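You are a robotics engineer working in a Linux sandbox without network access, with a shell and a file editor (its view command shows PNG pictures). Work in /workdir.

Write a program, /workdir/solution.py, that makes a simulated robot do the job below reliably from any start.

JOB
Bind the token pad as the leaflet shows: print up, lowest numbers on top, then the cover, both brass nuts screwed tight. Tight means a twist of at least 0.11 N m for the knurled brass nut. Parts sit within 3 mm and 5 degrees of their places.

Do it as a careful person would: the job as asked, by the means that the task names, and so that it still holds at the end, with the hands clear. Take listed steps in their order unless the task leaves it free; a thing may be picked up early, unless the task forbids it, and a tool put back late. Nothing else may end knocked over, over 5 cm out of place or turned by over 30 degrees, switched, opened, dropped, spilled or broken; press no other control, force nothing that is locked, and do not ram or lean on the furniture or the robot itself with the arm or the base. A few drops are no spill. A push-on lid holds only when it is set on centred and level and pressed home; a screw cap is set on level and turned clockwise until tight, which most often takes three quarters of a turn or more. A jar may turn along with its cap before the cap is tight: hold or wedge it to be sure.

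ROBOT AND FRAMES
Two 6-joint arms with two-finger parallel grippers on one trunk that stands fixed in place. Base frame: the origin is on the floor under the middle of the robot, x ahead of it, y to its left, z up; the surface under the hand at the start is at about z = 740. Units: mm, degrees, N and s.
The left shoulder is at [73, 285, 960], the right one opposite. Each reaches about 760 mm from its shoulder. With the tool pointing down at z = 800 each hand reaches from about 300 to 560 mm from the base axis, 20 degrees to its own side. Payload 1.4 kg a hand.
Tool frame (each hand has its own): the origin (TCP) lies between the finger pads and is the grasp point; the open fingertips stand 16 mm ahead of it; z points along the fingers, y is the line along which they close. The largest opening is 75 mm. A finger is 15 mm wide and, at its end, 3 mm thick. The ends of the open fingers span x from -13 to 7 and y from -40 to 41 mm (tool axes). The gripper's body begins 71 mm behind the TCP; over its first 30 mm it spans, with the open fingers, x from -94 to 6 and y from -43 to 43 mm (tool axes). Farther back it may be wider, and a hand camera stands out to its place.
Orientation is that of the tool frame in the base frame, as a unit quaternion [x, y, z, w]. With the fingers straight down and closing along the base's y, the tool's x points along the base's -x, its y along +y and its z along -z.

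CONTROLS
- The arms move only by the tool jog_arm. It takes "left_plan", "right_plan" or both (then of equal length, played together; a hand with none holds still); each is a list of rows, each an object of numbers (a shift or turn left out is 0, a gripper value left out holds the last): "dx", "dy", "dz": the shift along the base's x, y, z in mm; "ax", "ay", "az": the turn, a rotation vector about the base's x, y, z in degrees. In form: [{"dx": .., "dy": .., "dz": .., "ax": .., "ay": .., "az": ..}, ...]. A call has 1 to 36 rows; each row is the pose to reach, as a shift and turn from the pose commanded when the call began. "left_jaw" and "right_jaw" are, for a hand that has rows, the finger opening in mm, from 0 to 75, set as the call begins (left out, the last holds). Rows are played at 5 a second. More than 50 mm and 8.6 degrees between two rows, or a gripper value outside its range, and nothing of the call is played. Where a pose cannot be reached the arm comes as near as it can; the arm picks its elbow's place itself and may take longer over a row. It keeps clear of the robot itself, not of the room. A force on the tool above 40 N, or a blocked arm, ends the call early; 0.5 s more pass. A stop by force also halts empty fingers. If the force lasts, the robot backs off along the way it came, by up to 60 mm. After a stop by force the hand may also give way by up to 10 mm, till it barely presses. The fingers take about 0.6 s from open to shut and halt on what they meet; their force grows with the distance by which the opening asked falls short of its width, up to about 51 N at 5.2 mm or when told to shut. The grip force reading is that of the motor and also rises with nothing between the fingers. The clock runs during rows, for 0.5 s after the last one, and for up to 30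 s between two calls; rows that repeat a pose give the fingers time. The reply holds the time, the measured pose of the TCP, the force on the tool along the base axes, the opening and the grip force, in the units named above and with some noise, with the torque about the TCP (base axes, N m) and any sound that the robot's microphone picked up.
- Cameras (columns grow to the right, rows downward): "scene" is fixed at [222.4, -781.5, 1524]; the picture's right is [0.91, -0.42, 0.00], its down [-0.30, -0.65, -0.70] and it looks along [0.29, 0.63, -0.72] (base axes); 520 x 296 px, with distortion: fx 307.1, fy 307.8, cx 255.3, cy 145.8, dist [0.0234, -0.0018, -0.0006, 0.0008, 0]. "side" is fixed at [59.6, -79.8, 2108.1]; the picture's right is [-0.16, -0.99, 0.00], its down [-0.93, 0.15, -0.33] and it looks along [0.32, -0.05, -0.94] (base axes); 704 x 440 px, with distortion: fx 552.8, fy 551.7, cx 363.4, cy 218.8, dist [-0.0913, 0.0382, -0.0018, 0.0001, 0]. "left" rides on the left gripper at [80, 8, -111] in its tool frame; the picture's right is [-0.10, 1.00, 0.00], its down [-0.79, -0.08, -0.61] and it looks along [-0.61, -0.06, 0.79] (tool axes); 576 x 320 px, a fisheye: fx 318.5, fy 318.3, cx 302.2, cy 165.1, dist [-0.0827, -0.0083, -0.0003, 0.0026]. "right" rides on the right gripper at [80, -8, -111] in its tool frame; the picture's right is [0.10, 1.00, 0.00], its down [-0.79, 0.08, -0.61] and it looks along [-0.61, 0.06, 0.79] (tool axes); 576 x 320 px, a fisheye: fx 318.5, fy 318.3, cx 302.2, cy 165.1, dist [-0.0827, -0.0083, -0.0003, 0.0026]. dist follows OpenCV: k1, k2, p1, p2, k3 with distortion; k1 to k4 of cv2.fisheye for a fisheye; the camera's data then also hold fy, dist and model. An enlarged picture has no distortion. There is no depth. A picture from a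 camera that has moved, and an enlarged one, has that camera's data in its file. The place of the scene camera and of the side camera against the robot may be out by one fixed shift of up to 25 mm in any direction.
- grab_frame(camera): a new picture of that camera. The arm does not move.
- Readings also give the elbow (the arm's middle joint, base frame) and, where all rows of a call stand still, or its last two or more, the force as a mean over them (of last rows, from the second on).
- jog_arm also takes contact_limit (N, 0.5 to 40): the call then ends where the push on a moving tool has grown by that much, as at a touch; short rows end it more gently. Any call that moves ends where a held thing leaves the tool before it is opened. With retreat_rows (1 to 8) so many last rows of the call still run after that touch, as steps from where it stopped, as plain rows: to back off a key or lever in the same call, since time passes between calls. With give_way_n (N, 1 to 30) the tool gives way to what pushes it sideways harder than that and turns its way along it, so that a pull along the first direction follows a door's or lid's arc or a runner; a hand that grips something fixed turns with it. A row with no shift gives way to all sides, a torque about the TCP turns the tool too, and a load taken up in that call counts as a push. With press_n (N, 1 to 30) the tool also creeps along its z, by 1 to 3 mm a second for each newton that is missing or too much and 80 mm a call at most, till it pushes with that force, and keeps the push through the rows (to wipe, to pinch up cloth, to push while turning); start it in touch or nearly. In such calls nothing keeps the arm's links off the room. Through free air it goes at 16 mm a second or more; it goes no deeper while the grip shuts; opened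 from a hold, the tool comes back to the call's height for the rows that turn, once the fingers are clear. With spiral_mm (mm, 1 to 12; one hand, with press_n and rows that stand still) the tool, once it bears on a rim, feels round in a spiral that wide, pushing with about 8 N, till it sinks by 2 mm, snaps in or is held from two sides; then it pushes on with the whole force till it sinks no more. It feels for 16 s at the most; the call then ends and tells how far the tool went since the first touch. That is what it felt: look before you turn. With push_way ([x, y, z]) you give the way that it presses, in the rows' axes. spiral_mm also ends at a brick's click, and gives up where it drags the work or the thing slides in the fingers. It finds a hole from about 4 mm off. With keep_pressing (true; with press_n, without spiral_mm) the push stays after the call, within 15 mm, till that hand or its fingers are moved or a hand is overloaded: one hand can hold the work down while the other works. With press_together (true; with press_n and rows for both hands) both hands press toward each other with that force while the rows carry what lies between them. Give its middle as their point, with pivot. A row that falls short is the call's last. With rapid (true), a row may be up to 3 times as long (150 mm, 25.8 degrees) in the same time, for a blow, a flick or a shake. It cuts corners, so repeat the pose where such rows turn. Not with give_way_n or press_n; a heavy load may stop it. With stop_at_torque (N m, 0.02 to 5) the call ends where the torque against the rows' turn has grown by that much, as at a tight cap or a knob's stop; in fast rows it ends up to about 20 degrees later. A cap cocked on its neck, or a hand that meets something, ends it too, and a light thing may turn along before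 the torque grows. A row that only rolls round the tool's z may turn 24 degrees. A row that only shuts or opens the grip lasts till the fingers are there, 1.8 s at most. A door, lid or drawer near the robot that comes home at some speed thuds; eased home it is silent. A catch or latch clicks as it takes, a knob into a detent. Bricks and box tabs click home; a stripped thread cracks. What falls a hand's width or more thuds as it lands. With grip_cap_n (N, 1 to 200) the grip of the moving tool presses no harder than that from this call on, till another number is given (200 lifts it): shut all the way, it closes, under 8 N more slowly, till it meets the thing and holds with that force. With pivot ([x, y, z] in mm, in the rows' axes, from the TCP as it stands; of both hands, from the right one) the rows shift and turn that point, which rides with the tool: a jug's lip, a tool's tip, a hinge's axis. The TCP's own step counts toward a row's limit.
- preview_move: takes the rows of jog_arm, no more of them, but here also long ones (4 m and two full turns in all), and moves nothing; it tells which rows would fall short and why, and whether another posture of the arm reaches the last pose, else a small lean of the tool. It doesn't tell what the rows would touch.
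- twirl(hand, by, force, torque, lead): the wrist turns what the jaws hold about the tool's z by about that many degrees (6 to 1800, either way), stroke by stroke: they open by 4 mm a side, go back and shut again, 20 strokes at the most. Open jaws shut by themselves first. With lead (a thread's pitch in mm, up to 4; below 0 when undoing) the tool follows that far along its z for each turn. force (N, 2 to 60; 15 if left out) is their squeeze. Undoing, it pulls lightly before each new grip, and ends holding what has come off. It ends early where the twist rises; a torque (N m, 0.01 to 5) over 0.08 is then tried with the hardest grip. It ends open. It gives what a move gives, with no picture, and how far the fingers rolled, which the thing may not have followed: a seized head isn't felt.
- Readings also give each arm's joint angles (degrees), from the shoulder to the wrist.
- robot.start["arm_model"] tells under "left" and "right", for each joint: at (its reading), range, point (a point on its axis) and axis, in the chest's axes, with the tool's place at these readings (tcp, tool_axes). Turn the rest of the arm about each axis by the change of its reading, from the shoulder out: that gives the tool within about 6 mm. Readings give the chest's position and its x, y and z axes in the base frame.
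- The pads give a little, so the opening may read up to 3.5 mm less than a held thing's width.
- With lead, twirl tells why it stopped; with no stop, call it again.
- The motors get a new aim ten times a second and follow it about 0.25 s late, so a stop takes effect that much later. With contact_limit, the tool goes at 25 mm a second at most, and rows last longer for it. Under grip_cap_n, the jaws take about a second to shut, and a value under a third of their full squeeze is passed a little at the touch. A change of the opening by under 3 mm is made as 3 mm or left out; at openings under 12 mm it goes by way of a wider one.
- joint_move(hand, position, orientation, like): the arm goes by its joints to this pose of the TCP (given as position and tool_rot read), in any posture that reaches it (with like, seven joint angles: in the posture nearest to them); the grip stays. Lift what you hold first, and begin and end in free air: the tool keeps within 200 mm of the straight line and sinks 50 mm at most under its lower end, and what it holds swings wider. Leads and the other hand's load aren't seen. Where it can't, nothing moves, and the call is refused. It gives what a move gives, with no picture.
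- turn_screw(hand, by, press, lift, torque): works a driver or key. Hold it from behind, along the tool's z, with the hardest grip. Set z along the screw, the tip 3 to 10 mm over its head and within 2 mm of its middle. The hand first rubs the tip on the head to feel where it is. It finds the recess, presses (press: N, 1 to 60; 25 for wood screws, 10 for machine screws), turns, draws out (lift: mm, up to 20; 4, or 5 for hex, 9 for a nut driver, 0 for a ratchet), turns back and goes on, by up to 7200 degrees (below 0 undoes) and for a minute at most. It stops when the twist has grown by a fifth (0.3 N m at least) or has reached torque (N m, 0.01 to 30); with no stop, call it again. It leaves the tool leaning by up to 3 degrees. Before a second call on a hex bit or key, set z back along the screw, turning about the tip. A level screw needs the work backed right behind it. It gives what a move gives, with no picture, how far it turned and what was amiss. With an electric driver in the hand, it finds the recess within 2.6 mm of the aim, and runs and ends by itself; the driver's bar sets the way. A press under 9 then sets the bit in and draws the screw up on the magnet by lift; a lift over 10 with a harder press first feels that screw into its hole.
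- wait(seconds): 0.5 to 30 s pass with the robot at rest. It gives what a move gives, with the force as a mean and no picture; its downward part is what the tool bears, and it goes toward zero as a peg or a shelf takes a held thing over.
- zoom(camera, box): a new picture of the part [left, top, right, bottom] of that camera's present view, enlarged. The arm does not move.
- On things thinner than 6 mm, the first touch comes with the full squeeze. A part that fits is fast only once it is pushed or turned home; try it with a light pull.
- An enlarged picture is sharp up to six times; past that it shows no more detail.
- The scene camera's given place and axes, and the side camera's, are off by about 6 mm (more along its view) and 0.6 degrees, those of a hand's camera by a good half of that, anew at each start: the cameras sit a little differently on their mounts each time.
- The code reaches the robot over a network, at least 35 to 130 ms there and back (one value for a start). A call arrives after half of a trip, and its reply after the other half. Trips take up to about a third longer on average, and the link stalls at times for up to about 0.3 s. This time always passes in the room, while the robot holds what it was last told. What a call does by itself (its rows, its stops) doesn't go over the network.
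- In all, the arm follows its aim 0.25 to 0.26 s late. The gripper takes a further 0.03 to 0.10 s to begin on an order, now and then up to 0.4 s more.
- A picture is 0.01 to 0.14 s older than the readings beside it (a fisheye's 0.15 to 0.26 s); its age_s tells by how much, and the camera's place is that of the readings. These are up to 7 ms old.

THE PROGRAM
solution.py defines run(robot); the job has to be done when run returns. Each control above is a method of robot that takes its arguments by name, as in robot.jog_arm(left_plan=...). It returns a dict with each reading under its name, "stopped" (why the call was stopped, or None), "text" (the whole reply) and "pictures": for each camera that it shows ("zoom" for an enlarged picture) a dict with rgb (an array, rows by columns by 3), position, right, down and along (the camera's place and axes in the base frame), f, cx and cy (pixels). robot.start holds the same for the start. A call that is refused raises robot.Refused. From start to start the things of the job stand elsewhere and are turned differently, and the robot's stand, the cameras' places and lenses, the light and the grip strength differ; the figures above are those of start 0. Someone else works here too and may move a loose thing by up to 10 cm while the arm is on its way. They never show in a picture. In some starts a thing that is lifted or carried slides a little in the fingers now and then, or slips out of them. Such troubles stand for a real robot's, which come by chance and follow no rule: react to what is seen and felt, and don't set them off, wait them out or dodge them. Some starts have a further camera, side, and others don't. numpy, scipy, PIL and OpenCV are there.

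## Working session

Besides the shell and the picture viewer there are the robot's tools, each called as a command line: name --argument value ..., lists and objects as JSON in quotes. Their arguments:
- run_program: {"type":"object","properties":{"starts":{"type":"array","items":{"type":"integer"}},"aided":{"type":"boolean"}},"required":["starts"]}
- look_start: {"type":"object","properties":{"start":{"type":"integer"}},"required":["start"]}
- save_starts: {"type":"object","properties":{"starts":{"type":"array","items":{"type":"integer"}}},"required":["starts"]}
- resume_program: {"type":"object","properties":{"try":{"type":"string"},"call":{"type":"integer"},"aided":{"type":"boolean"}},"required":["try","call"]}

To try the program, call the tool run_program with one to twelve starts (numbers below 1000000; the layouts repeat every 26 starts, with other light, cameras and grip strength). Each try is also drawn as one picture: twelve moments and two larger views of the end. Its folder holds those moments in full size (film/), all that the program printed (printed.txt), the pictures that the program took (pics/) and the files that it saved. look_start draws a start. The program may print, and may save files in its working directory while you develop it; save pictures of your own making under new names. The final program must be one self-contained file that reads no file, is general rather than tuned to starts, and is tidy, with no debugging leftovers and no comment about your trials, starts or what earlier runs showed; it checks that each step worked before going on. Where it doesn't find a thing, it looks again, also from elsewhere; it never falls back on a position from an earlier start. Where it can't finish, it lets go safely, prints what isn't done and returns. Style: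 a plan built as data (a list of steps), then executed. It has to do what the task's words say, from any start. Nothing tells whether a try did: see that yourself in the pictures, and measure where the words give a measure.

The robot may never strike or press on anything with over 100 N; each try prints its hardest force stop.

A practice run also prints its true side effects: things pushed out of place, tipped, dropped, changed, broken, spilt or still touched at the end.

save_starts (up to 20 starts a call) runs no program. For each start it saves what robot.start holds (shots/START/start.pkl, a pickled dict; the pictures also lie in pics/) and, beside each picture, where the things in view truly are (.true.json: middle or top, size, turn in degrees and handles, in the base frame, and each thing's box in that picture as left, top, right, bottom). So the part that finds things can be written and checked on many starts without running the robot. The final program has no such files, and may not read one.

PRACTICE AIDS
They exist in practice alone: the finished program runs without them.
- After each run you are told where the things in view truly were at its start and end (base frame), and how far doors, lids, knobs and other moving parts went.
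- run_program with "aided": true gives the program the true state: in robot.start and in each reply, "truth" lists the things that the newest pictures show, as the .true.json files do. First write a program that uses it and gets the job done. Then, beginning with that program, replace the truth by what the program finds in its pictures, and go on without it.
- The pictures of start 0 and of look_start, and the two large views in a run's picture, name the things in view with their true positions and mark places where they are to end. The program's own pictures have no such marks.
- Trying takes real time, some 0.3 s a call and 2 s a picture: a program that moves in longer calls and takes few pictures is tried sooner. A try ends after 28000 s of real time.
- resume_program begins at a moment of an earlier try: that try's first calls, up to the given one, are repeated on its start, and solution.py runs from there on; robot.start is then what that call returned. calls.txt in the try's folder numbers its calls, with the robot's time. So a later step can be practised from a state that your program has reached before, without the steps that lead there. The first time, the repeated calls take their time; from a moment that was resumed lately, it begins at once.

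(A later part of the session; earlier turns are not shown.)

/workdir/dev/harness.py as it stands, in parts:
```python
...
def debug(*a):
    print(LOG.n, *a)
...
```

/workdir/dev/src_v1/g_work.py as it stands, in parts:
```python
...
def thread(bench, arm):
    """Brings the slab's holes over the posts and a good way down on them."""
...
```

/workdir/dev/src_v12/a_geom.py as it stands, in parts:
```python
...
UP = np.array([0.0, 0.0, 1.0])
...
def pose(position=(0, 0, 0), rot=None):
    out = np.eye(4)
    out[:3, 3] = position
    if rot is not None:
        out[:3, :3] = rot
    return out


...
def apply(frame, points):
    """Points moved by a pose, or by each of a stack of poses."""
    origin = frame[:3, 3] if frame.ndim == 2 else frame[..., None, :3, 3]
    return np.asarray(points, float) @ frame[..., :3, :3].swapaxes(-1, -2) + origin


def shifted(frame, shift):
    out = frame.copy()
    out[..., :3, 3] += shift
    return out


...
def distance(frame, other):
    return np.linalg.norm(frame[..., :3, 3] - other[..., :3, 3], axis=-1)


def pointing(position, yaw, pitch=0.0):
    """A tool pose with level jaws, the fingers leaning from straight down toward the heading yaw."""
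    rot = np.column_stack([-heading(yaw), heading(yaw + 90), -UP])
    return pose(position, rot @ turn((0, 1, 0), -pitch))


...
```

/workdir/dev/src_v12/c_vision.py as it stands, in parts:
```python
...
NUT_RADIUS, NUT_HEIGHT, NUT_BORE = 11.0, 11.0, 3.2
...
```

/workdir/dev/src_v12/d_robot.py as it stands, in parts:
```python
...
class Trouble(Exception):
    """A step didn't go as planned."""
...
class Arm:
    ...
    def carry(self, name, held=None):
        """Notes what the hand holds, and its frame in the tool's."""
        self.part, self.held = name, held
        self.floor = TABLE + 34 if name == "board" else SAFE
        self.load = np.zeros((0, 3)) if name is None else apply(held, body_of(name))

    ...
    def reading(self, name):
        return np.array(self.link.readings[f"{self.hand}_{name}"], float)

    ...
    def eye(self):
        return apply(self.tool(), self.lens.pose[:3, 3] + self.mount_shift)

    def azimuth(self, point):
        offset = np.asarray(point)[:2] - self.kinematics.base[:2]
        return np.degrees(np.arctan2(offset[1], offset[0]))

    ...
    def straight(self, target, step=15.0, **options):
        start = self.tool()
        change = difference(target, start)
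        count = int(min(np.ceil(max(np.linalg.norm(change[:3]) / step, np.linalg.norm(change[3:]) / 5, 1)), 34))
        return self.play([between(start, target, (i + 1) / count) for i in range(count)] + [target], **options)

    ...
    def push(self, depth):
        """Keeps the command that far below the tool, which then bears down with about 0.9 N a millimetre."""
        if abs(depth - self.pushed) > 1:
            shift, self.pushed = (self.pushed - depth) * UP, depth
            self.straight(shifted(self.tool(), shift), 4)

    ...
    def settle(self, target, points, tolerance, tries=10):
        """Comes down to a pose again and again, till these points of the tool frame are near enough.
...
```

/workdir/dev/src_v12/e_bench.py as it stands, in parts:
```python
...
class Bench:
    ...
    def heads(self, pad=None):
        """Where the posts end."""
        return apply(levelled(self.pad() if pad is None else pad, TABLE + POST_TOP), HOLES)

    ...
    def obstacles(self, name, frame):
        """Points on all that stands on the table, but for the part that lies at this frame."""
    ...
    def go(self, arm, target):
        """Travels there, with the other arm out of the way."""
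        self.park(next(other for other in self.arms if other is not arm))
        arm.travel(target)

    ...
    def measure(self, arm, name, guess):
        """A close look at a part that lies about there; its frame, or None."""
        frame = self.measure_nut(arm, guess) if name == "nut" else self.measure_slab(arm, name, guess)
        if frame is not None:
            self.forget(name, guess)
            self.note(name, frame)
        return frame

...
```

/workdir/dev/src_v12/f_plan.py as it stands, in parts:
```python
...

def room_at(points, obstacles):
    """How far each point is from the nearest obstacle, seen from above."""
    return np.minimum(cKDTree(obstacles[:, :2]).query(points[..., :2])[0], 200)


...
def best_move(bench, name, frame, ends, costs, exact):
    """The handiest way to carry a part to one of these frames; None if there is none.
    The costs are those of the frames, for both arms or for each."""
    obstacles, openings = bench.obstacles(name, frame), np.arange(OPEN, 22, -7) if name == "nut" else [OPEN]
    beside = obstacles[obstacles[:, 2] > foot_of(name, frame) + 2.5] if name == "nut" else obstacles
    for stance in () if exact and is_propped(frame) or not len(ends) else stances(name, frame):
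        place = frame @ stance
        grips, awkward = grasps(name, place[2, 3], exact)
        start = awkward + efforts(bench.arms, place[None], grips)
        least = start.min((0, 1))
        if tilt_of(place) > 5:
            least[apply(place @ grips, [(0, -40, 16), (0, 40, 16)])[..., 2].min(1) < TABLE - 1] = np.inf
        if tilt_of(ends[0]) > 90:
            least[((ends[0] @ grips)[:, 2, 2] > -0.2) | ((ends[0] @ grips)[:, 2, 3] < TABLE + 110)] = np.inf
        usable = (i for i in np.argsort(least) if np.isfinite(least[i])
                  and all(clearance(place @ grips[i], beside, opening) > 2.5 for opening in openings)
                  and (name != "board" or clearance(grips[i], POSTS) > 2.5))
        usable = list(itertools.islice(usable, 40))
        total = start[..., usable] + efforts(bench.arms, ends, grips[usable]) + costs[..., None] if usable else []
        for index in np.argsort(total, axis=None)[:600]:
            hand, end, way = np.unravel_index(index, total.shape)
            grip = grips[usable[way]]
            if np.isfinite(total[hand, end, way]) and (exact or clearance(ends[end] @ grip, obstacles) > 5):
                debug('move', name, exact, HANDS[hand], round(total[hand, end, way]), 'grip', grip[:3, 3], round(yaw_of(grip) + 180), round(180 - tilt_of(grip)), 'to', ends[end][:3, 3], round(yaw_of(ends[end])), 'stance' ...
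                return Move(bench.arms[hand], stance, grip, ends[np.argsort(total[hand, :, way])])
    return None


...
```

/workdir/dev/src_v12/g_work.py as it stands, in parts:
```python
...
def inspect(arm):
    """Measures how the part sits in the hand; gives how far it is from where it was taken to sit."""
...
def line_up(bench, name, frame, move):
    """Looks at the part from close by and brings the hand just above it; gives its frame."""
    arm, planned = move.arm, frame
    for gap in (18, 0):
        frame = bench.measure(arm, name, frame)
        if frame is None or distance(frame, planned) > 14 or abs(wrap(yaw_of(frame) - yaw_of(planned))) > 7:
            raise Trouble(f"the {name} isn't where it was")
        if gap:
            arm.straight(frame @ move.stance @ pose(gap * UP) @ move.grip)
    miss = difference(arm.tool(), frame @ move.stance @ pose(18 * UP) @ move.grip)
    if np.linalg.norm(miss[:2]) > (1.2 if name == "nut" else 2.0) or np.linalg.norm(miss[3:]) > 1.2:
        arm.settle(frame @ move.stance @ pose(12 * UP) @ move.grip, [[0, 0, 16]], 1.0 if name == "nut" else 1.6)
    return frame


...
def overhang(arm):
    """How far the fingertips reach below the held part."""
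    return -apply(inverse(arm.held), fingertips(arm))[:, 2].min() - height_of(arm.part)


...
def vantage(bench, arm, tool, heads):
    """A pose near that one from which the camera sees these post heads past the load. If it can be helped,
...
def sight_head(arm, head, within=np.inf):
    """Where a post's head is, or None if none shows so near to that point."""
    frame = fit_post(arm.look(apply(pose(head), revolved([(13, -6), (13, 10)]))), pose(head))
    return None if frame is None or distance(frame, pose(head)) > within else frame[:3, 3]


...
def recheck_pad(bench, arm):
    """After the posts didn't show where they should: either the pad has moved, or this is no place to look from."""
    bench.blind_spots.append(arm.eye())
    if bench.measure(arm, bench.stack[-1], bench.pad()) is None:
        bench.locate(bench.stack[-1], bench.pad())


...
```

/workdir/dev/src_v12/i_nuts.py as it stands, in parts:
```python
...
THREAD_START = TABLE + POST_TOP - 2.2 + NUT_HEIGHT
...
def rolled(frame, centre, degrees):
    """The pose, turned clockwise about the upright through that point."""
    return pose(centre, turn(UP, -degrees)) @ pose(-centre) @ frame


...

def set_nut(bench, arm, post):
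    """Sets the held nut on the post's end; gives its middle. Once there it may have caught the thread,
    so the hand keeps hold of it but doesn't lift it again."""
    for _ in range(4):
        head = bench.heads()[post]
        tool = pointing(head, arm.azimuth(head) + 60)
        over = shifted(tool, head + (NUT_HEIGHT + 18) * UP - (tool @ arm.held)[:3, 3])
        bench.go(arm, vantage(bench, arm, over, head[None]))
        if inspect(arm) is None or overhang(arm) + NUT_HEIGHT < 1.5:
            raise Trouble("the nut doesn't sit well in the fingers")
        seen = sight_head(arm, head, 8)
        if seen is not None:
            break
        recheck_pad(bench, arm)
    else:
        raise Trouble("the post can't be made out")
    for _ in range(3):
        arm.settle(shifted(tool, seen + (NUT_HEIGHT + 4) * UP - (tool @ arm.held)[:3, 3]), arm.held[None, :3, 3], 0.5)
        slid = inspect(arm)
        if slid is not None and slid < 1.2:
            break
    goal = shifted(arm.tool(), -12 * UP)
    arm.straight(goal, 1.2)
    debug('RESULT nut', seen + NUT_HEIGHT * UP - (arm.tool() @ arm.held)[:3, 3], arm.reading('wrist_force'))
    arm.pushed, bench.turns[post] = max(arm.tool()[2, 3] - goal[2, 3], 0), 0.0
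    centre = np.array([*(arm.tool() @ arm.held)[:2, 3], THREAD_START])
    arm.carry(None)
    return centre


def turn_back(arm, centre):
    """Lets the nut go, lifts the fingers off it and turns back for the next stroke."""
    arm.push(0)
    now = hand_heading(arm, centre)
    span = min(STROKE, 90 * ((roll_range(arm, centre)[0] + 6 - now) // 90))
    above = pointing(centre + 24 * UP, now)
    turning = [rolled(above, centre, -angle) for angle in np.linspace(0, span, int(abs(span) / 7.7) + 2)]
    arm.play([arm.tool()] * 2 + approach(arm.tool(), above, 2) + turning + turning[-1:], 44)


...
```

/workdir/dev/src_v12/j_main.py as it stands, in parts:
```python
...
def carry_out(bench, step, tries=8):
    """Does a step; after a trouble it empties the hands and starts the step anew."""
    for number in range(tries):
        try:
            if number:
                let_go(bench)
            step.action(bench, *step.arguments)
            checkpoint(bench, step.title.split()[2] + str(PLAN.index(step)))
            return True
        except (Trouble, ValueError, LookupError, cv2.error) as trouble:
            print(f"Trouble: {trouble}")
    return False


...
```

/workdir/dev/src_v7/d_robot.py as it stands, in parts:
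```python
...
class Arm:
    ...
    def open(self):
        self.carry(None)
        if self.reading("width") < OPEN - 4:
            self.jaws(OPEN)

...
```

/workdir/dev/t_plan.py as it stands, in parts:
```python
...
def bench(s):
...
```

```bash
cd /workdir && python3 - <<'P'
from dev.sub import sub
s=open('src/i_nuts.py').read()
a=s.index('def set_nut('); b=s.index('def turn_back(')
s=s[:a]+'''def nut_over(arm, point, gap):
    """The tool's pose that has the held nut so far above that point, with room for a clockwise stroke."""
    tool = pointing(point, arm.azimuth(point) + 60)
    return shifted(tool, point + (NUT_HEIGHT + gap) * UP - (tool @ arm.held)[:3, 3])


def aim_at_post(bench, arm, post):
    """Looks past the held nut for the post; gives its head."""
    for _ in range(4):
        head = bench.heads()[post]
        bench.go(arm, vantage(bench, arm, nut_over(arm, head, 18), head[None]))
        if inspect(arm) is None or overhang(arm) + NUT_HEIGHT < 1.5:
            raise Trouble("the nut doesn't sit well in the fingers")
        seen = sight_head(arm, head, 8)
        if seen is not None:
            return seen
        recheck_pad(bench, arm)
    raise Trouble("the post can't be made out")


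def bear_on_post(bench, arm, post, offset, tolerance):
    """Lowers the held nut onto the post, so far off along the tool's x and y; gives the tool's height there."""
    point = aim_at_post(bench, arm, post) + arm.tool()[:3, :2] @ offset
    for _ in range(3):
        arm.settle(nut_over(arm, point, 4), arm.held[None, :3, 3], tolerance)
        slid = inspect(arm)
        if slid is not None and slid < 1.2:
            break
    goal = shifted(arm.tool(), -12 * UP)
    arm.straight(goal, 1.2)
    arm.pushed = max(arm.tool()[2, 3] - goal[2, 3], 0)
    debug('bear', offset, (point + NUT_HEIGHT * UP - (arm.tool() @ arm.held)[:3, 3]) @ arm.tool()[:3, :3], arm.reading('wrist_force'))
    return arm.tool()[2, 3]


def lift_off(arm, undo=0):
    """Lifts the held nut off the post, after turning it back by so much in case it has caught the thread."""
    if undo:
        arm.straight(rolled(arm.tool(), (arm.tool() @ arm.held)[:3, 3], -undo))
    arm.push(0)
    arm.straight(shifted(arm.tool(), 16 * UP), 4)


def set_nut(bench, arm, post):
    """Sets the held nut on the post's end; gives its middle. The post is in the bore if the nut gets
    lower than it does with its underside on the post."""
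    for number, offset in enumerate((0, -0.8, 0.6, -1.5, 0)):
        if number:
            lift_off(arm, 20)
        on_top = bear_on_post(bench, arm, post, (0, 6.5), 1.5)
        lift_off(arm)
        sunk = on_top - bear_on_post(bench, arm, post, (offset, 0), 0.5)
        debug('RESULT nut', number, round(sunk, 2))
        if sunk > 1.2:
            break
    bench.turns[post] = 0.0
    centre = np.array([*(arm.tool() @ arm.held)[:2, 3], THREAD_START])
    arm.carry(None)
    return centre


'''+s[b:]
open('src/i_nuts.py','w').write(s)
sub('src/f_plan.py',
('''def room_at(''','''def blindness(bench, name, frame, tools, obstacles):
    """By arm and tool pose: a cost for places from which the camera has looked in vain, or from which
    something taller hides a nut."""
    eyes = np.array([apply(tools, [arm.lens.pose[:3, 3]])[:, 0] for arm in bench.arms])
    costs = sum((40.0 * (np.linalg.norm((eyes - spot)[..., :2], axis=2) < 40) for spot in bench.blind_spots),
                np.zeros(eyes.shape[:2]))
    taller = obstacles[obstacles[:, 2] > frame[2, 3] + 5]
    if name == "nut" and len(taller):
        costs += 120 * (cKDTree(taller).query(np.linspace(frame[:3, 3], eyes, 30))[0].min(0) < NUT_RADIUS + 5)
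    return costs


def room_at('''),
("""        least = start.min((0, 1))
""","""        start += blindness(bench, name, frame, place @ grips, obstacles)[:, None]
        least = start.min((0, 1))
"""))
sub('src/g_work.py',
("""        frame = bench.measure(arm, name, frame)
        if frame is None or distance(frame, planned)""","""        frame = bench.measure(arm, name, frame)
        if frame is None:
            bench.blind_spots.append(arm.eye())
        if frame is None or distance(frame, planned)"""))
sub('src/j_main.py',("tries=8","tries=12"),
("""    for number in range(tries):
""","""    bench.blind_spots.clear()
    for number in range(tries):
"""))
P
echo "FIRST = 8" > /tmp/f.py; ./rs.sh 083_start114 first7 dev/x33.py /tmp/f.py
for s in 111:"posts can't" 115:"nowhere"; do f=runs/083_start${s%%:*}/dbg.txt; n=$(grep -n "${s#*:}" $f | head -1 | cut -d: -f1); echo "== $s line $n"; done
```

```text
runs/083_start114/ck_first7.pkl call 617
== 111:posts can't line 192
== 115:nowhere line 256
```

resume_program --try "083_start114" --call 728

```text
start 114: the program ran to its end; ended at 1421 s after 78 calls; force stops 0; side effects: none; picture: runs/085_start114/film.png
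truly, at the start (base frame, mm): back board middle [576.0, -226.0, 767.0], turned -127.0 degrees; blue token wad middle [321.0, 37.0, 745.0], turned -40.0 degrees; green token wad middle [324.0, -187.0, 745.0], turned 150.0 degrees; yellow token wad middle [274.0, 238.0, 745.0], turned -125.0 degrees; pink token wad middle [368.0, -422.0, 745.0], turned -163.0 degrees; red pad cover middle [555.0, 58.0, 755.0], turned -93.0 degrees; knurled brass nut middle [481.0, -26.0, 745.0], turned -72.0 degrees; knurled brass nut middle [482.0, -250.0, 745.0], turned 176.0 degrees; cover rest middle [555.0, 58.0, 747.0], turned -93.0 degrees
truly, at the end (base frame, mm): back board middle [440.0, -140.0, 767.0], turned 137.0 degrees; blue token wad middle [440.0, -141.0, 749.0], turned 137.0 degrees; green token wad middle [441.0, -141.0, 759.0], turned 137.0 degrees; yellow token wad middle [441.0, -141.0, 769.0], turned 137.0 degrees; pink token wad middle [441.0, -141.0, 779.0], turned 137.0 degrees; red pad cover middle [441.0, -141.0, 785.0], turned 137.0 degrees; knurled brass nut middle [437.0, -72.0, 745.0], turned 132.0 degrees; knurled brass nut middle [467.0, -188.0, 792.0], turned -55.0 degrees; cover rest middle [555.0, 58.0, 747.0], turned -93.0 degrees; leaflet middle [817.0, -59.0, 873.0], turned -87.0 degrees
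Trouble: the nut isn't where it was
Trouble: the nut isn't where it was
Trouble: the nut isn't where it was
Trouble: the nut isn't where it was
real 75 calls 78
```

```bash
cd /workdir && grep -E "move|bear|RESULT|Trouble|slide|nudge|Error" runs/085_start114/dbg.txt | cut -c1-150 | head -20
```

```text
10 move nut True right 124 grip [0.  0.  8.5] 60 0 to [ 390.41 -119.15  806.  ] 40 stance 0
Trouble: the nut isn't where it was
32 move nut True right 164 grip [0.  0.  8.5] 60 0 to [ 390.49 -119.28  806.  ] 40 stance 0
Trouble: the nut isn't where it was
52 move nut True right 203 grip [0.  0.  8.5] 60 0 to [ 390.66 -119.08  806.  ] 40 stance 0
Trouble: the nut isn't where it was
72 move nut True right 244 grip [0.  0.  8.5] 60 0 to [ 390.63 -119.1   806.  ] 40 stance 0
Trouble: the nut isn't where it was
```

```bash
cd /workdir && ls && wc -l src/*.py && cat src/f_plan.py
```

```text
dev
drop.sh
last.sh
mk.sh
pics
rs.sh
runs
shots
solution.py
src
start0
   181 src/a_geom.py
    44 src/b_cam.py
   455 src/c_vision.py
   381 src/d_robot.py
   211 src/e_bench.py
   224 src/f_plan.py
   312 src/g_work.py
   172 src/h_stack.py
   231 src/i_nuts.py
    45 src/j_main.py
  2256 total


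# --------------------------------------------------------- choosing a grasp

Move = collections.namedtuple("Move", "arm stance grip ends")
LIFT = 76.0
SPOTS = np.array([flat_pose(x, y, TABLE, yaw) for x in range(280, 541, 30) for y in range(-360, 361, 30)
                  for yaw in range(0, 360, 20)])
SLIDES = np.array([length * heading(yaw) for length in (25, 45, 70, 100) for yaw in range(0, 360, 20)])
POSTS = np.vstack([HOLES + rise * UP for rise in np.arange(5, POST_TOP, 5)])


def grasp_pose(offset, yaw, pitch, depth, lean=0):
    """The tool in a part's frame, with the fingertips that far along its x and that deep beside it."""
    tool = pose(rot=turn((1, 0, 0), lean)) @ pointing((0, 0, 0), yaw, pitch)
    lowest = apply(tool, [(7, 0, 16), (-8, 0, 16)])[:, 2].min()
    contact = apply(tool, (7 * np.clip(pitch / 45, -1, 1), 0, 16))
    return shifted(tool, [offset - contact[0], -contact[1], -depth - lowest])


def is_propped(frame):
    """Whether a slab leans steeply, with one long edge on the posts."""
    return abs(frame[2, 1]) > np.sin(np.radians(16))


def righted(name, frame):
    """The frame that the hand goes by: a propped slab is handled like a level one a little above its foot."""
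    if not is_propped(frame):
        return frame
    top = foot_of(name, frame) + height_of(name) + np.interp(tilt_of(frame), (45, 55, 70, 85), (2, 10, 14, 26))
    return flat_pose(*apply(frame, -height_of(name) / 2 * UP)[:2], top, yaw_of(frame))


def stances(name, frame):
    """The frames, against a part's own, that its grasps may be set in."""
    yield inverse(frame) @ righted(name, frame)
    if 0.1 < abs(frame[2, 1]) < 0.7:
        way, height = np.sign(frame[2, 1]), height_of(name)
        edge = np.array([0, -way * WIDTH / 2, 0])
        yield pose(edge + [0, 5 * way, 0.35 * height], turn((1, 0, 0), -0.8 * way * height)) @ pose(-edge)


def grasps(name, height, exact):
    """The ways to take a part with its top at that height, and how awkward each is.
    Exact ones hold it squarely and leave the camera a steep view, as the posts call for."""
    if name == "nut":
        pitches = [0] if exact else (0, 15, 28, 38, 45, 49, 52)
        ways = itertools.product([0], range(0, 360, 20), [0], pitches, [(0, 7.5)])
    else:
        if name in WADS:
            leans = [(0, 8.0), (-4, 6.0), (4, 6.0)]
        elif TABLE + 10 < height < TABLE + 25:
            leans = [(0, 5.0), (-4, 6.5), (4, 6.5), (-8, 8.0), (8, 8.0)]
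        else:
            leans = [(0, 3.5)]
        if exact:
            ways = itertools.product((-20, 0, 20), (0, 180), [0], (-8, 0, 8, 16), leans[:1])
        else:
            skews, pitches = (0, -14, 14, -27, 27), (-10, 0, 10, 20, 30, 38, 45)
            ways = itertools.product(range(-60, 61, 20), (0, 180), skews, pitches, leans)
    grips, awkward = zip(*[(grasp_pose(offset, yaw + skew, pitch, depth, lean),
                            0.3 * abs(offset) + 0.6 * abs(pitch) + 2.5 * abs(skew) + 15 * abs(lean))
                           for offset, yaw, skew, pitch, (lean, depth) in ways])
    return np.array(grips), np.array(awkward)


def touches(name):
    """The ways to set the shut fingertips on a part's top, and how awkward each is.
    A finger's back slips on brass, so it hooks over a nut's far rim."""
    spots = [(0, 0, 0)] if name == "nut" else itertools.product((-55, -20, 20, 55), (-14, 0, 14), [0])
    tools, awkward, slants = [], [], ((0, 0), (25, 0), (40, 0), (55, 90), (55, -90))
    for spot, yaw, (pitch, roll) in itertools.product(spots, range(0, 360, 20), slants):
        if name == "nut" or np.linalg.norm(HOLES - spot, axis=1).min() > 15:
            beyond = 14 if roll and name == "nut" else 0
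            tool = pointing(spot + beyond * heading(yaw), yaw, pitch) @ pose(-16 * UP, turn(UP, roll))
            tools.append(shifted(tool, -apply(tool, list(itertools.product((7, -8), (-3, 3), [16])))[:, 2].min() * UP))
            awkward.append(0.8 * pitch + 0.2 * abs(spot[0]) + 0.8 * abs(spot[1]))
    return np.array(tools), np.array(awkward)


def efforts(arms, frames, grips, lift=LIFT):
    """By arm, frame and grip: how near to its limits the arm works there; infinite where it can't."""
    tools = frames[:, None] @ grips
    margins = np.array([np.minimum(arm.margin(tools), arm.margin(shifted(tools, lift * UP)) + 4) for arm in arms])
    return np.where(margins > 4, 2.5 * np.maximum(20 - margins, 0), np.inf)


def grasp_costs(bench, name, frames):
    """How awkward it is to take a part that lies at each of these frames."""
    grips, awkward = grasps(name, frames[0, 2, 3], False)
    easiest = np.argsort(awkward)[:400]
    return (awkward[easiest] + efforts(bench.arms, frames, grips[easiest])).min((0, 2))


def clearance(tool, obstacles, opening=OPEN):
    """How far the hand keeps from these points."""
    points = apply(inverse(tool), obstacles)
    return outside([*gripper_hulls(opening), CAMERA_HULL], points[np.linalg.norm(points, axis=1) < 230]).min(initial=99)


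def blindness(bench, name, frame, tools, obstacles):
    """By arm and tool pose: a cost for places from which the camera has looked in vain, or from which
    something taller hides a nut."""
    eyes = np.array([apply(tools, [arm.lens.pose[:3, 3]])[:, 0] for arm in bench.arms])
    costs = sum((40.0 * (np.linalg.norm((eyes - spot)[..., :2], axis=2) < 40) for spot in bench.blind_spots),
                np.zeros(eyes.shape[:2]))
    taller = obstacles[obstacles[:, 2] > frame[2, 3] + 5]
    if name == "nut" and len(taller):
        costs += 120 * (cKDTree(taller).query(np.linspace(frame[:3, 3], eyes, 30))[0].min(0) < NUT_RADIUS + 5)
    return costs


def room_at(points, obstacles):
    """How far each point is from the nearest obstacle, seen from above."""
    return np.minimum(cKDTree(obstacles[:, :2]).query(points[..., :2])[0], 200)


def free_spots(bench, name, frame):
    """Places on the table where there is room to lay the part down."""
    spots = shifted(SPOTS, height_of(name) * UP)
    middles = apply(spots, [(x, 0, 0) for x in ([0] if name == "nut" else (-55, -28, 0, 28, 55))])
    bumps = [apply(bump, top_points(*REST[:2])) for bump in bench.bumps]
    room = room_at(middles, np.vstack([bench.obstacles(name, frame), *bumps])).min(1)
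    keep = room > 52
    if name != "board":
        keep &= np.linalg.norm(spots[:, None, :2, 3] - bench.heads()[:, :2], axis=2).min(1) > 110
    return spots[keep], 0.3 * np.maximum(80 - room[keep], 0)


def best_move(bench, name, frame, ends, costs, exact):
    """The handiest way to carry a part to one of these frames; None if there is none.
    The costs are those of the frames, for both arms or for each."""
    obstacles, openings = bench.obstacles(name, frame), np.arange(OPEN, 22, -7) if name == "nut" else [OPEN]
    beside = obstacles[obstacles[:, 2] > foot_of(name, frame) + 2.5] if name == "nut" else obstacles
    for stance in () if exact and is_propped(frame) or not len(ends) else stances(name, frame):
        place = frame @ stance
        grips, awkward = grasps(name, place[2, 3], exact)
        start = awkward + efforts(bench.arms, place[None], grips)
        start += blindness(bench, name, frame, place @ grips, obstacles)[:, None]
        least = start.min((0, 1))
        if tilt_of(place) > 5:
            least[apply(place @ grips, [(0, -40, 16), (0, 40, 16)])[..., 2].min(1) < TABLE - 1] = np.inf
        if tilt_of(ends[0]) > 90:
            least[((ends[0] @ grips)[:, 2, 2] > -0.2) | ((ends[0] @ grips)[:, 2, 3] < TABLE + 110)] = np.inf
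        usable = (i for i in np.argsort(least) if np.isfinite(least[i])
                  and all(clearance(place @ grips[i], beside, opening) > 2.5 for opening in openings)
                  and (name != "board" or clearance(grips[i], POSTS) > 2.5))
        usable = list(itertools.islice(usable, 40))
        total = start[..., usable] + efforts(bench.arms, ends, grips[usable]) + costs[..., None] if usable else []
        for index in np.argsort(total, axis=None)[:600]:
            hand, end, way = np.unravel_index(index, total.shape)
            grip = grips[usable[way]]
            if np.isfinite(total[hand, end, way]) and (exact or clearance(ends[end] @ grip, obstacles) > 5):
                debug('move', name, exact, HANDS[hand], round(total[hand, end, way]), 'grip', grip[:3, 3], round(yaw_of(grip) + 180), round(180 - tilt_of(grip)), 'to', ends[end][:3, 3], round(yaw_of(ends[end])), 'stance', round(tilt_of(stance)))
                return Move(bench.arms[hand], stance, grip, ends[np.argsort(total[hand, :, way])])
    return None


def best_slide(bench, name, frame, costs_at):
    """The handiest way to drag a part to frames for which that function gives low costs; None if there is none."""
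    obstacles, ends = bench.obstacles(name, frame), shifted(np.tile(frame, (len(SLIDES), 1, 1)), SLIDES)
    ends[:, 2, 3] = frame[2, 3] if name in bench.stack else TABLE + height_of(name)
    face = apply(frame, nut_points() if name == "nut" else top_points(LENGTH, WIDTH))
    room = room_at(face + np.linspace(0, 1, 8)[:, None, None, None] * SLIDES[:, None], obstacles).min(-1)
    lengths = np.linalg.norm(SLIDES, axis=1)
    costs = np.minimum(costs_at(ends), 500 + np.linalg.norm(ends[:, :2, 3] - [330, 0], axis=1)) + 0.3 * lengths
    costs += 6 * np.maximum(26 - room[-1], 0) + 25 * np.maximum(np.minimum(room[0], 12) - room.min(0), 0)
    grips, awkward = touches(name)
    total = awkward + efforts(bench.arms, frame[None], grips) + efforts(bench.arms, ends, grips) + costs[:, None]
    for index in np.argsort(total, axis=None)[:600]:
        hand, end, way = np.unravel_index(index, total.shape)
        clear = all(clearance(place @ grips[way], obstacles, 0) > 3 for place in (frame, ends[end]))
        clear &= name not in bench.stack or clearance(grips[way], POSTS, 0) > 12
        if np.isfinite(total[hand, end, way]) and clear:
            debug('slide', name, HANDS[hand], round(total[hand, end, way]), 'grip', grips[way][:3, 3], round(180 - tilt_of(grips[way])), 'by', SLIDES[end], room[[0, -1], end])
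            return Move(bench.arms[hand], np.eye(4), grips[way], ends[[end]])
    return None


def next_move(bench, name, frame, goals, goal_costs):
    """The move that takes a part to one of its goals, or else to a spot from where one move will;
    and whether it is the last."""
    print_up = bench.printed.get(name, True)
    move = best_move(bench, name, frame, goals, goal_costs, True) if print_up else overturning(bench, name, frame)
    if move:
        return move, print_up
    spots, costs = free_spots(bench, name, frame)
    grips, awkward = grasps(name, TABLE, True)
    arrival = (efforts(bench.arms, goals, grips) + goal_costs[..., None]).min(1, keepdims=True)
    if not np.isfinite(arrival).any():
        raise Trouble(f"no hand can take the {name} to the pad")
    onward = (awkward + efforts(bench.arms, spots, grips) + arrival).min((0, 2))
    onward = np.minimum(onward, 300 + np.linalg.norm(spots[:, :2, 3] - [330, 0], axis=1))
    return best_move(bench, name, frame, spots, costs + onward + 0.05 * distance(spots, frame), False), False


def overturning(bench, name, frame):
    """A move that stands a slab on its end, leaning so that it falls on its other face; or None."""
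    spots, costs = free_spots(bench, name, frame)
    foot = np.array([LENGTH / 2, 0, 0])
    leaning = pose(-foot - THICKNESS[name] * UP, turn((0, 1, 0), 107)) @ pose(-foot)
    for side in () if is_propped(frame) else (np.eye(4), HALF_TURN):
        move = best_move(bench, name, frame, spots @ leaning @ side, 3 * costs + 0.1 * distance(spots, frame), False)
        if move:
            return move
    return None


def turning_costs(arms, heads):
    """By arm and post: how awkward it is to turn a nut there."""
    costs = []
    for arm in arms:
        frames = np.array([flat_pose(*head, arm.azimuth(head)) for head in heads])
        grips = np.array([pointing(14 * UP, yaw) for yaw in (-60, 0, 60)])
        costs.append(efforts([arm], frames, grips, 42)[0].max(1))
    return np.array(costs)


def site_costs(bench, sites):
    """How awkward it is to build the pad at each of these frames."""
    sites = shifted(sites, (TABLE - sites[:, 2:3, 3]) * UP)
    grips, awkward = grasps("blue", TABLE, True)
    costs = (awkward + efforts(bench.arms, shifted(sites, 14 * UP), grips, 90)).min((0, 2))
    return costs + sum(turning_costs(bench.arms, apply(sites, [hole + POST_TOP * UP])[:, 0]).min(0) for hole in HOLES)
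```

```bash
cd /workdir && cat src/i_nuts.py src/j_main.py
```

```text
# ------------------------------------------------------------------- nuts

THREAD_START = TABLE + POST_TOP - 2.2 + NUT_HEIGHT
PITCH = 1.0
STROKE = 180.0
HOLD_DOWN = 26.0        # the press that keeps the pad from turning along with a tight nut
FLEX = 0.14             # how much lower the tool reads for each newton of that press


def rolled(frame, centre, degrees):
    """The pose, turned clockwise about the upright through that point."""
    return pose(centre, turn(UP, -degrees)) @ pose(-centre) @ frame


def roll_range(arm, centre):
    """The headings between which the hand can turn clockwise about a nut there."""
    ends = []
    for way in (1, -1):
        yaws = arm.azimuth(centre) + way * np.arange(0, 112, 4)
        tools = np.array([[pointing(centre + rise * UP, yaw) for yaw in yaws] for rise in (4, 24)])
        ends.append(yaws[max(np.cumprod(arm.margin(tools).min(0) > 4).sum() - 1, 0)])
    return ends


def hand_heading(arm, centre):
    middle = arm.azimuth(centre)
    return middle + wrap(yaw_of(arm.tool()) + 180 - middle)


def nut_top(bench, post):
    """The height of a nut's top, by the turns that it has made."""
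    return max(THREAD_START - PITCH * bench.turns[post], bench.pad(NUT_HEIGHT)[2, 3])


def nuts_on_posts(bench):
    """Looks the pad over; gives the tops of the nuts on its posts, by post, and notes the loose ones."""
    cover = bench.locate("cover", bench.pad())
    arm = min(bench.arms, key=lambda arm: distance(arm.tool(), cover))
    bench.nuts, found = [nut for nut in bench.nuts if nut[2, 3] < cover[2, 3]], {}
    for guess in search_pad(arm.look(apply(cover, slab_corners(16, (0, 18)))), cover):
        post = np.linalg.norm(apply(cover, HOLES) - guess[:3, 3], axis=1).argmin()
        hole = apply(cover, HOLES[post])
        near = np.linalg.norm((guess[:3, 3] - hole)[:2]) < 12
        nut = (fit_nut if near else fit_loose_nut)(arm.look(apply(guess, nut_points(14))), guess)
        sight = (guess if nut is None else nut)[:3, 3] - arm.eye()
        top = arm.eye() + sight * ((hole - arm.eye())[:2] @ sight[:2]) / (sight[:2] @ sight[:2])
        debug('on post', post, top - hole)
        if np.linalg.norm((top - hole)[:2]) < 4 and 6 < top[2] - hole[2] < 24:
            found[post] = top
        elif near and bench.turns[post] < 1:
            nudge(bench, np.array([*guess[:2, 3], TABLE + POST_TOP + 4]),
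                  [turn(UP, yaw) @ unit((guess[:3, 3] - hole) * [1, 1, 0]) * 14 for yaw in (0, -30, 30)])
            raise Trouble("a nut lay against a post")
        elif nut is not None:
            bench.note("nut", levelled(nut, bench.pad(NUT_HEIGHT)[2, 3]))
    return found


def nut_over(arm, point, gap):
    """The tool's pose that has the held nut so far above that point, with room for a clockwise stroke."""
    tool = pointing(point, arm.azimuth(point) + 60)
    return shifted(tool, point + (NUT_HEIGHT + gap) * UP - (tool @ arm.held)[:3, 3])


def aim_at_post(bench, arm, post):
    """Looks past the held nut for the post; gives its head."""
    for _ in range(4):
        head = bench.heads()[post]
        bench.go(arm, vantage(bench, arm, nut_over(arm, head, 18), head[None]))
        if inspect(arm) is None or overhang(arm) + NUT_HEIGHT < 1.5:
            raise Trouble("the nut doesn't sit well in the fingers")
        seen = sight_head(arm, head, 8)
        if seen is not None:
            return seen
        recheck_pad(bench, arm)
    raise Trouble("the post can't be made out")


def bear_on_post(bench, arm, post, offset, tolerance):
    """Lowers the held nut onto the post, so far off along the tool's x and y; gives the tool's height there."""
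    point = aim_at_post(bench, arm, post) + arm.tool()[:3, :2] @ offset
    for _ in range(3):
        arm.settle(nut_over(arm, point, 4), arm.held[None, :3, 3], tolerance)
        slid = inspect(arm)
        if slid is not None and slid < 1.2:
            break
    goal = shifted(arm.tool(), -12 * UP)
    arm.straight(goal, 1.2)
    arm.pushed = max(arm.tool()[2, 3] - goal[2, 3], 0)
    debug('bear', offset, (point + NUT_HEIGHT * UP - (arm.tool() @ arm.held)[:3, 3]) @ arm.tool()[:3, :3], arm.reading('wrist_force'))
    return arm.tool()[2, 3]


def lift_off(arm, undo=0):
    """Lifts the held nut off the post, after turning it back by so much in case it has caught the thread."""
    if undo:
        arm.straight(rolled(arm.tool(), (arm.tool() @ arm.held)[:3, 3], -undo))
    arm.push(0)
    arm.straight(shifted(arm.tool(), 16 * UP), 4)


def set_nut(bench, arm, post):
    """Sets the held nut on the post's end; gives its middle. The post is in the bore if the nut gets
    lower than it does with its underside on the post."""
    for number, offset in enumerate((0, -0.8, 0.6, -1.5, 0)):
        if number:
            lift_off(arm, 20)
        on_top = bear_on_post(bench, arm, post, (0, 6.5), 1.5)
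        lift_off(arm)
        sunk = on_top - bear_on_post(bench, arm, post, (offset, 0), 0.5)
        debug('RESULT nut', number, round(sunk, 2))
        if sunk > 1.2:
            break
    bench.turns[post] = 0.0
    centre = np.array([*(arm.tool() @ arm.held)[:2, 3], THREAD_START])
    arm.carry(None)
    return centre


def turn_back(arm, centre):
    """Lets the nut go, lifts the fingers off it and turns back for the next stroke."""
    arm.push(0)
    now = hand_heading(arm, centre)
    span = min(STROKE, 90 * ((roll_range(arm, centre)[0] + 6 - now) // 90))
    above = pointing(centre + 24 * UP, now)
    turning = [rolled(above, centre, -angle) for angle in np.linspace(0, span, int(abs(span) / 7.7) + 2)]
    arm.play([arm.tool()] * 2 + approach(arm.tool(), above, 2) + turning + turning[-1:], 44)


def grip_nut(arm, centre):
    """Takes the nut on a post by its upper half, from above; gives its middle."""
    nut = sight_nut(arm, pose(centre))
    if nut is None or distance(nut, pose(centre)) > 14:
        raise Trouble("the nut isn't on its post")
    middle = np.array([*nut[:2, 3], centre[2]])
    target = pointing(middle + 11.5 * UP, hand_heading(arm, centre))
    arm.reach(target, 4, 2.0)
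    width = arm.jaws(0, grip_cap_n=HARD_GRIP)
    debug('regrip', middle - centre, difference(arm.tool(), target)[:3], width)
    if not -5 < width - 2 * NUT_RADIUS < 3:
        raise Trouble("the fingers have missed the nut")
    return middle


def roll(bench, arm, post, centre, degrees, **options):
    """Turns the gripped nut clockwise; gives its middle, and whether the turn was cut short."""
    tool, before = arm.tool(), hand_heading(arm, centre)
    angles = np.linspace(0, degrees, max(int(degrees / 7.7) + 2, 4))[1:]
    stopped = arm.play([rolled(tool, centre, angle) for angle in angles], **options)
    turned = before - hand_heading(arm, centre)
    bench.turns[post] += turned / 360
    drift = (arm.tool() - rolled(tool, centre, turned))[:2, 3]
    return np.array([*centre[:2] + drift, nut_top(bench, post)]), stopped


def twist(arm, count):
    """The torque that the hand turns clockwise with, as a mean of so many readings."""
    moments = [arm.reading("moment")[2]]
    for _ in range(count - 1):
        arm.link.call("wait", seconds=0.5)
        moments.append(arm.reading("moment")[2])
    return np.mean(moments)


def hold_down(arm):
    for _ in range(4):
        missing = HOLD_DOWN - arm.reading("wrist_force")[2]
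        if missing > 4:
            arm.push(min(arm.pushed + min(missing, 16), 70))


def tighten(bench, arm, post, centre, room, idle):
    """Turns on in small steps, holding the pad down through the nut; gives its middle and whether it is
    tight, which is when the torque exceeds that of the freely running nut by enough."""
    torque = 0.0
    for _ in range(int(room // 10)):
        hold_down(arm)
        centre, before = roll(bench, arm, post, centre, 10)[0], torque
        gap = arm.tool()[2, 3] + FLEX * arm.reading("wrist_force")[2] - 16 - bench.pad()[2, 3]
        torque = twist(arm, 1) - idle
        torque = twist(arm, 6) - idle if torque > 0.05 else torque
        debug('tighten', round(bench.turns[post], 2), 'torque', round(torque, 3), 'gap', round(gap, 1), arm.reading('width'), arm.reading('wrist_force'), arm.tool()[:3, 3], round(arm.pushed))
        if gap < 1.5:
            break   # fingertips that rub on the cover would falsify the torque
        if torque > 0.16 or min(torque, before) > 0.13:
            return centre, True
    return centre, False


def run_down(bench, arm, post, centre):
    """Turns the gripped nut stroke by stroke till it is tight."""
    idle, free_turns = [0.08], (THREAD_START - bench.pad(NUT_HEIGHT)[2, 3]) / PITCH - 0.6
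    for _ in range(24):
        last = max(roll_range(arm, centre)[1], arm.azimuth(centre) - STROKE / 2 - 6)
        span = min(hand_heading(arm, centre) - last, 360 * (free_turns - bench.turns[post]))
        if span > 15:
            arm.push(11)
            centre, stopped = roll(bench, arm, post, centre, span, stop_at_torque=0.14)
            debug('stroke', round(span), round(bench.turns[post], 2), centre, arm.tool()[2, 3].round(1), arm.reading('width'), arm.reading('wrist_force'), arm.reading('moment'))
            idle += [] if stopped else [twist(arm, 2)]
        room = hand_heading(arm, centre) - last
        if room > 30:
            centre, tight = tighten(bench, arm, post, centre, room, np.median(idle))
            if tight:
                return
        turn_back(arm, centre)
        centre = grip_nut(arm, centre)
    raise Trouble("the nut turns and turns without getting tight")


def screw(bench, post):
    """Screws a nut tight on that post."""
    bring_pad_near(bench)
    top = nuts_on_posts(bench).get(post)
    costs = turning_costs(bench.arms, bench.heads()[[post]])
    if top is None:
        hint = min(bench.nuts, key=lambda nut: distance(nut, bench.pad()), default=None)
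        goals = np.array([flat_pose(*bench.heads()[post] + NUT_HEIGHT * UP, yaw) for yaw in range(0, 360, 20)])
        arm = fetch(bench, "nut", bench.locate("nut", hint), goals, costs)
        centre = set_nut(bench, arm, post)
    else:
        arm, centre = bench.arms[costs.argmin()], np.array([*top[:2], nut_top(bench, post)])
        bench.go(arm, pointing(centre + 30 * UP, min(roll_range(arm, centre)[0], arm.azimuth(centre) + STROKE / 2)))
        centre = grip_nut(arm, centre)
    run_down(bench, arm, post, centre)
    let_go(bench)
    top = nuts_on_posts(bench).get(post)
    if top is None or top[2] > bench.slabs["cover"][2, 3] + NUT_HEIGHT + 4:
        raise Trouble("the nut isn't down on the cover")


# ---------------------------------------------------------------- the plan

def withdraw(bench):
    let_go(bench)
    for arm in bench.arms:
        bench.park(arm)


Step = collections.namedtuple("Step", "title action arguments")
PLAN = [
    Step("find the parts", Bench.survey, ()),
    Step("lay the back board within easy reach", place_board, ()),
    *[Step(f"put the {name} wad on the posts", stack, (name,)) for name in WADS],
    Step("put the cover on", stack, ("cover",)),
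    Step("screw the first nut tight", screw, (0,)),
    Step("screw the second nut tight", screw, (1,)),
    Step("take the hands away", withdraw, ()),
]


def carry_out(bench, step, tries=12):
    """Does a step; after a trouble it empties the hands and starts the step anew."""
    bench.blind_spots.clear()
    for number in range(tries):
        try:
            if number:
                let_go(bench)
            step.action(bench, *step.arguments)
            checkpoint(bench, step.title.split()[2] + str(PLAN.index(step)))
            return True
        except (Trouble, ValueError, LookupError, cv2.error) as trouble:
            print(f"Trouble: {trouble}")
    return False


def run(robot):
    bench = Bench(robot)
    for number, step in enumerate(PLAN):
        if not carry_out(bench, step):
            carry_out(bench, PLAN[-1], 3)
            print("Not done: " + "; ".join(step.title for step in PLAN[number:-1] or PLAN[-1:]))
            return
    print("Done: the pad is bound")
```

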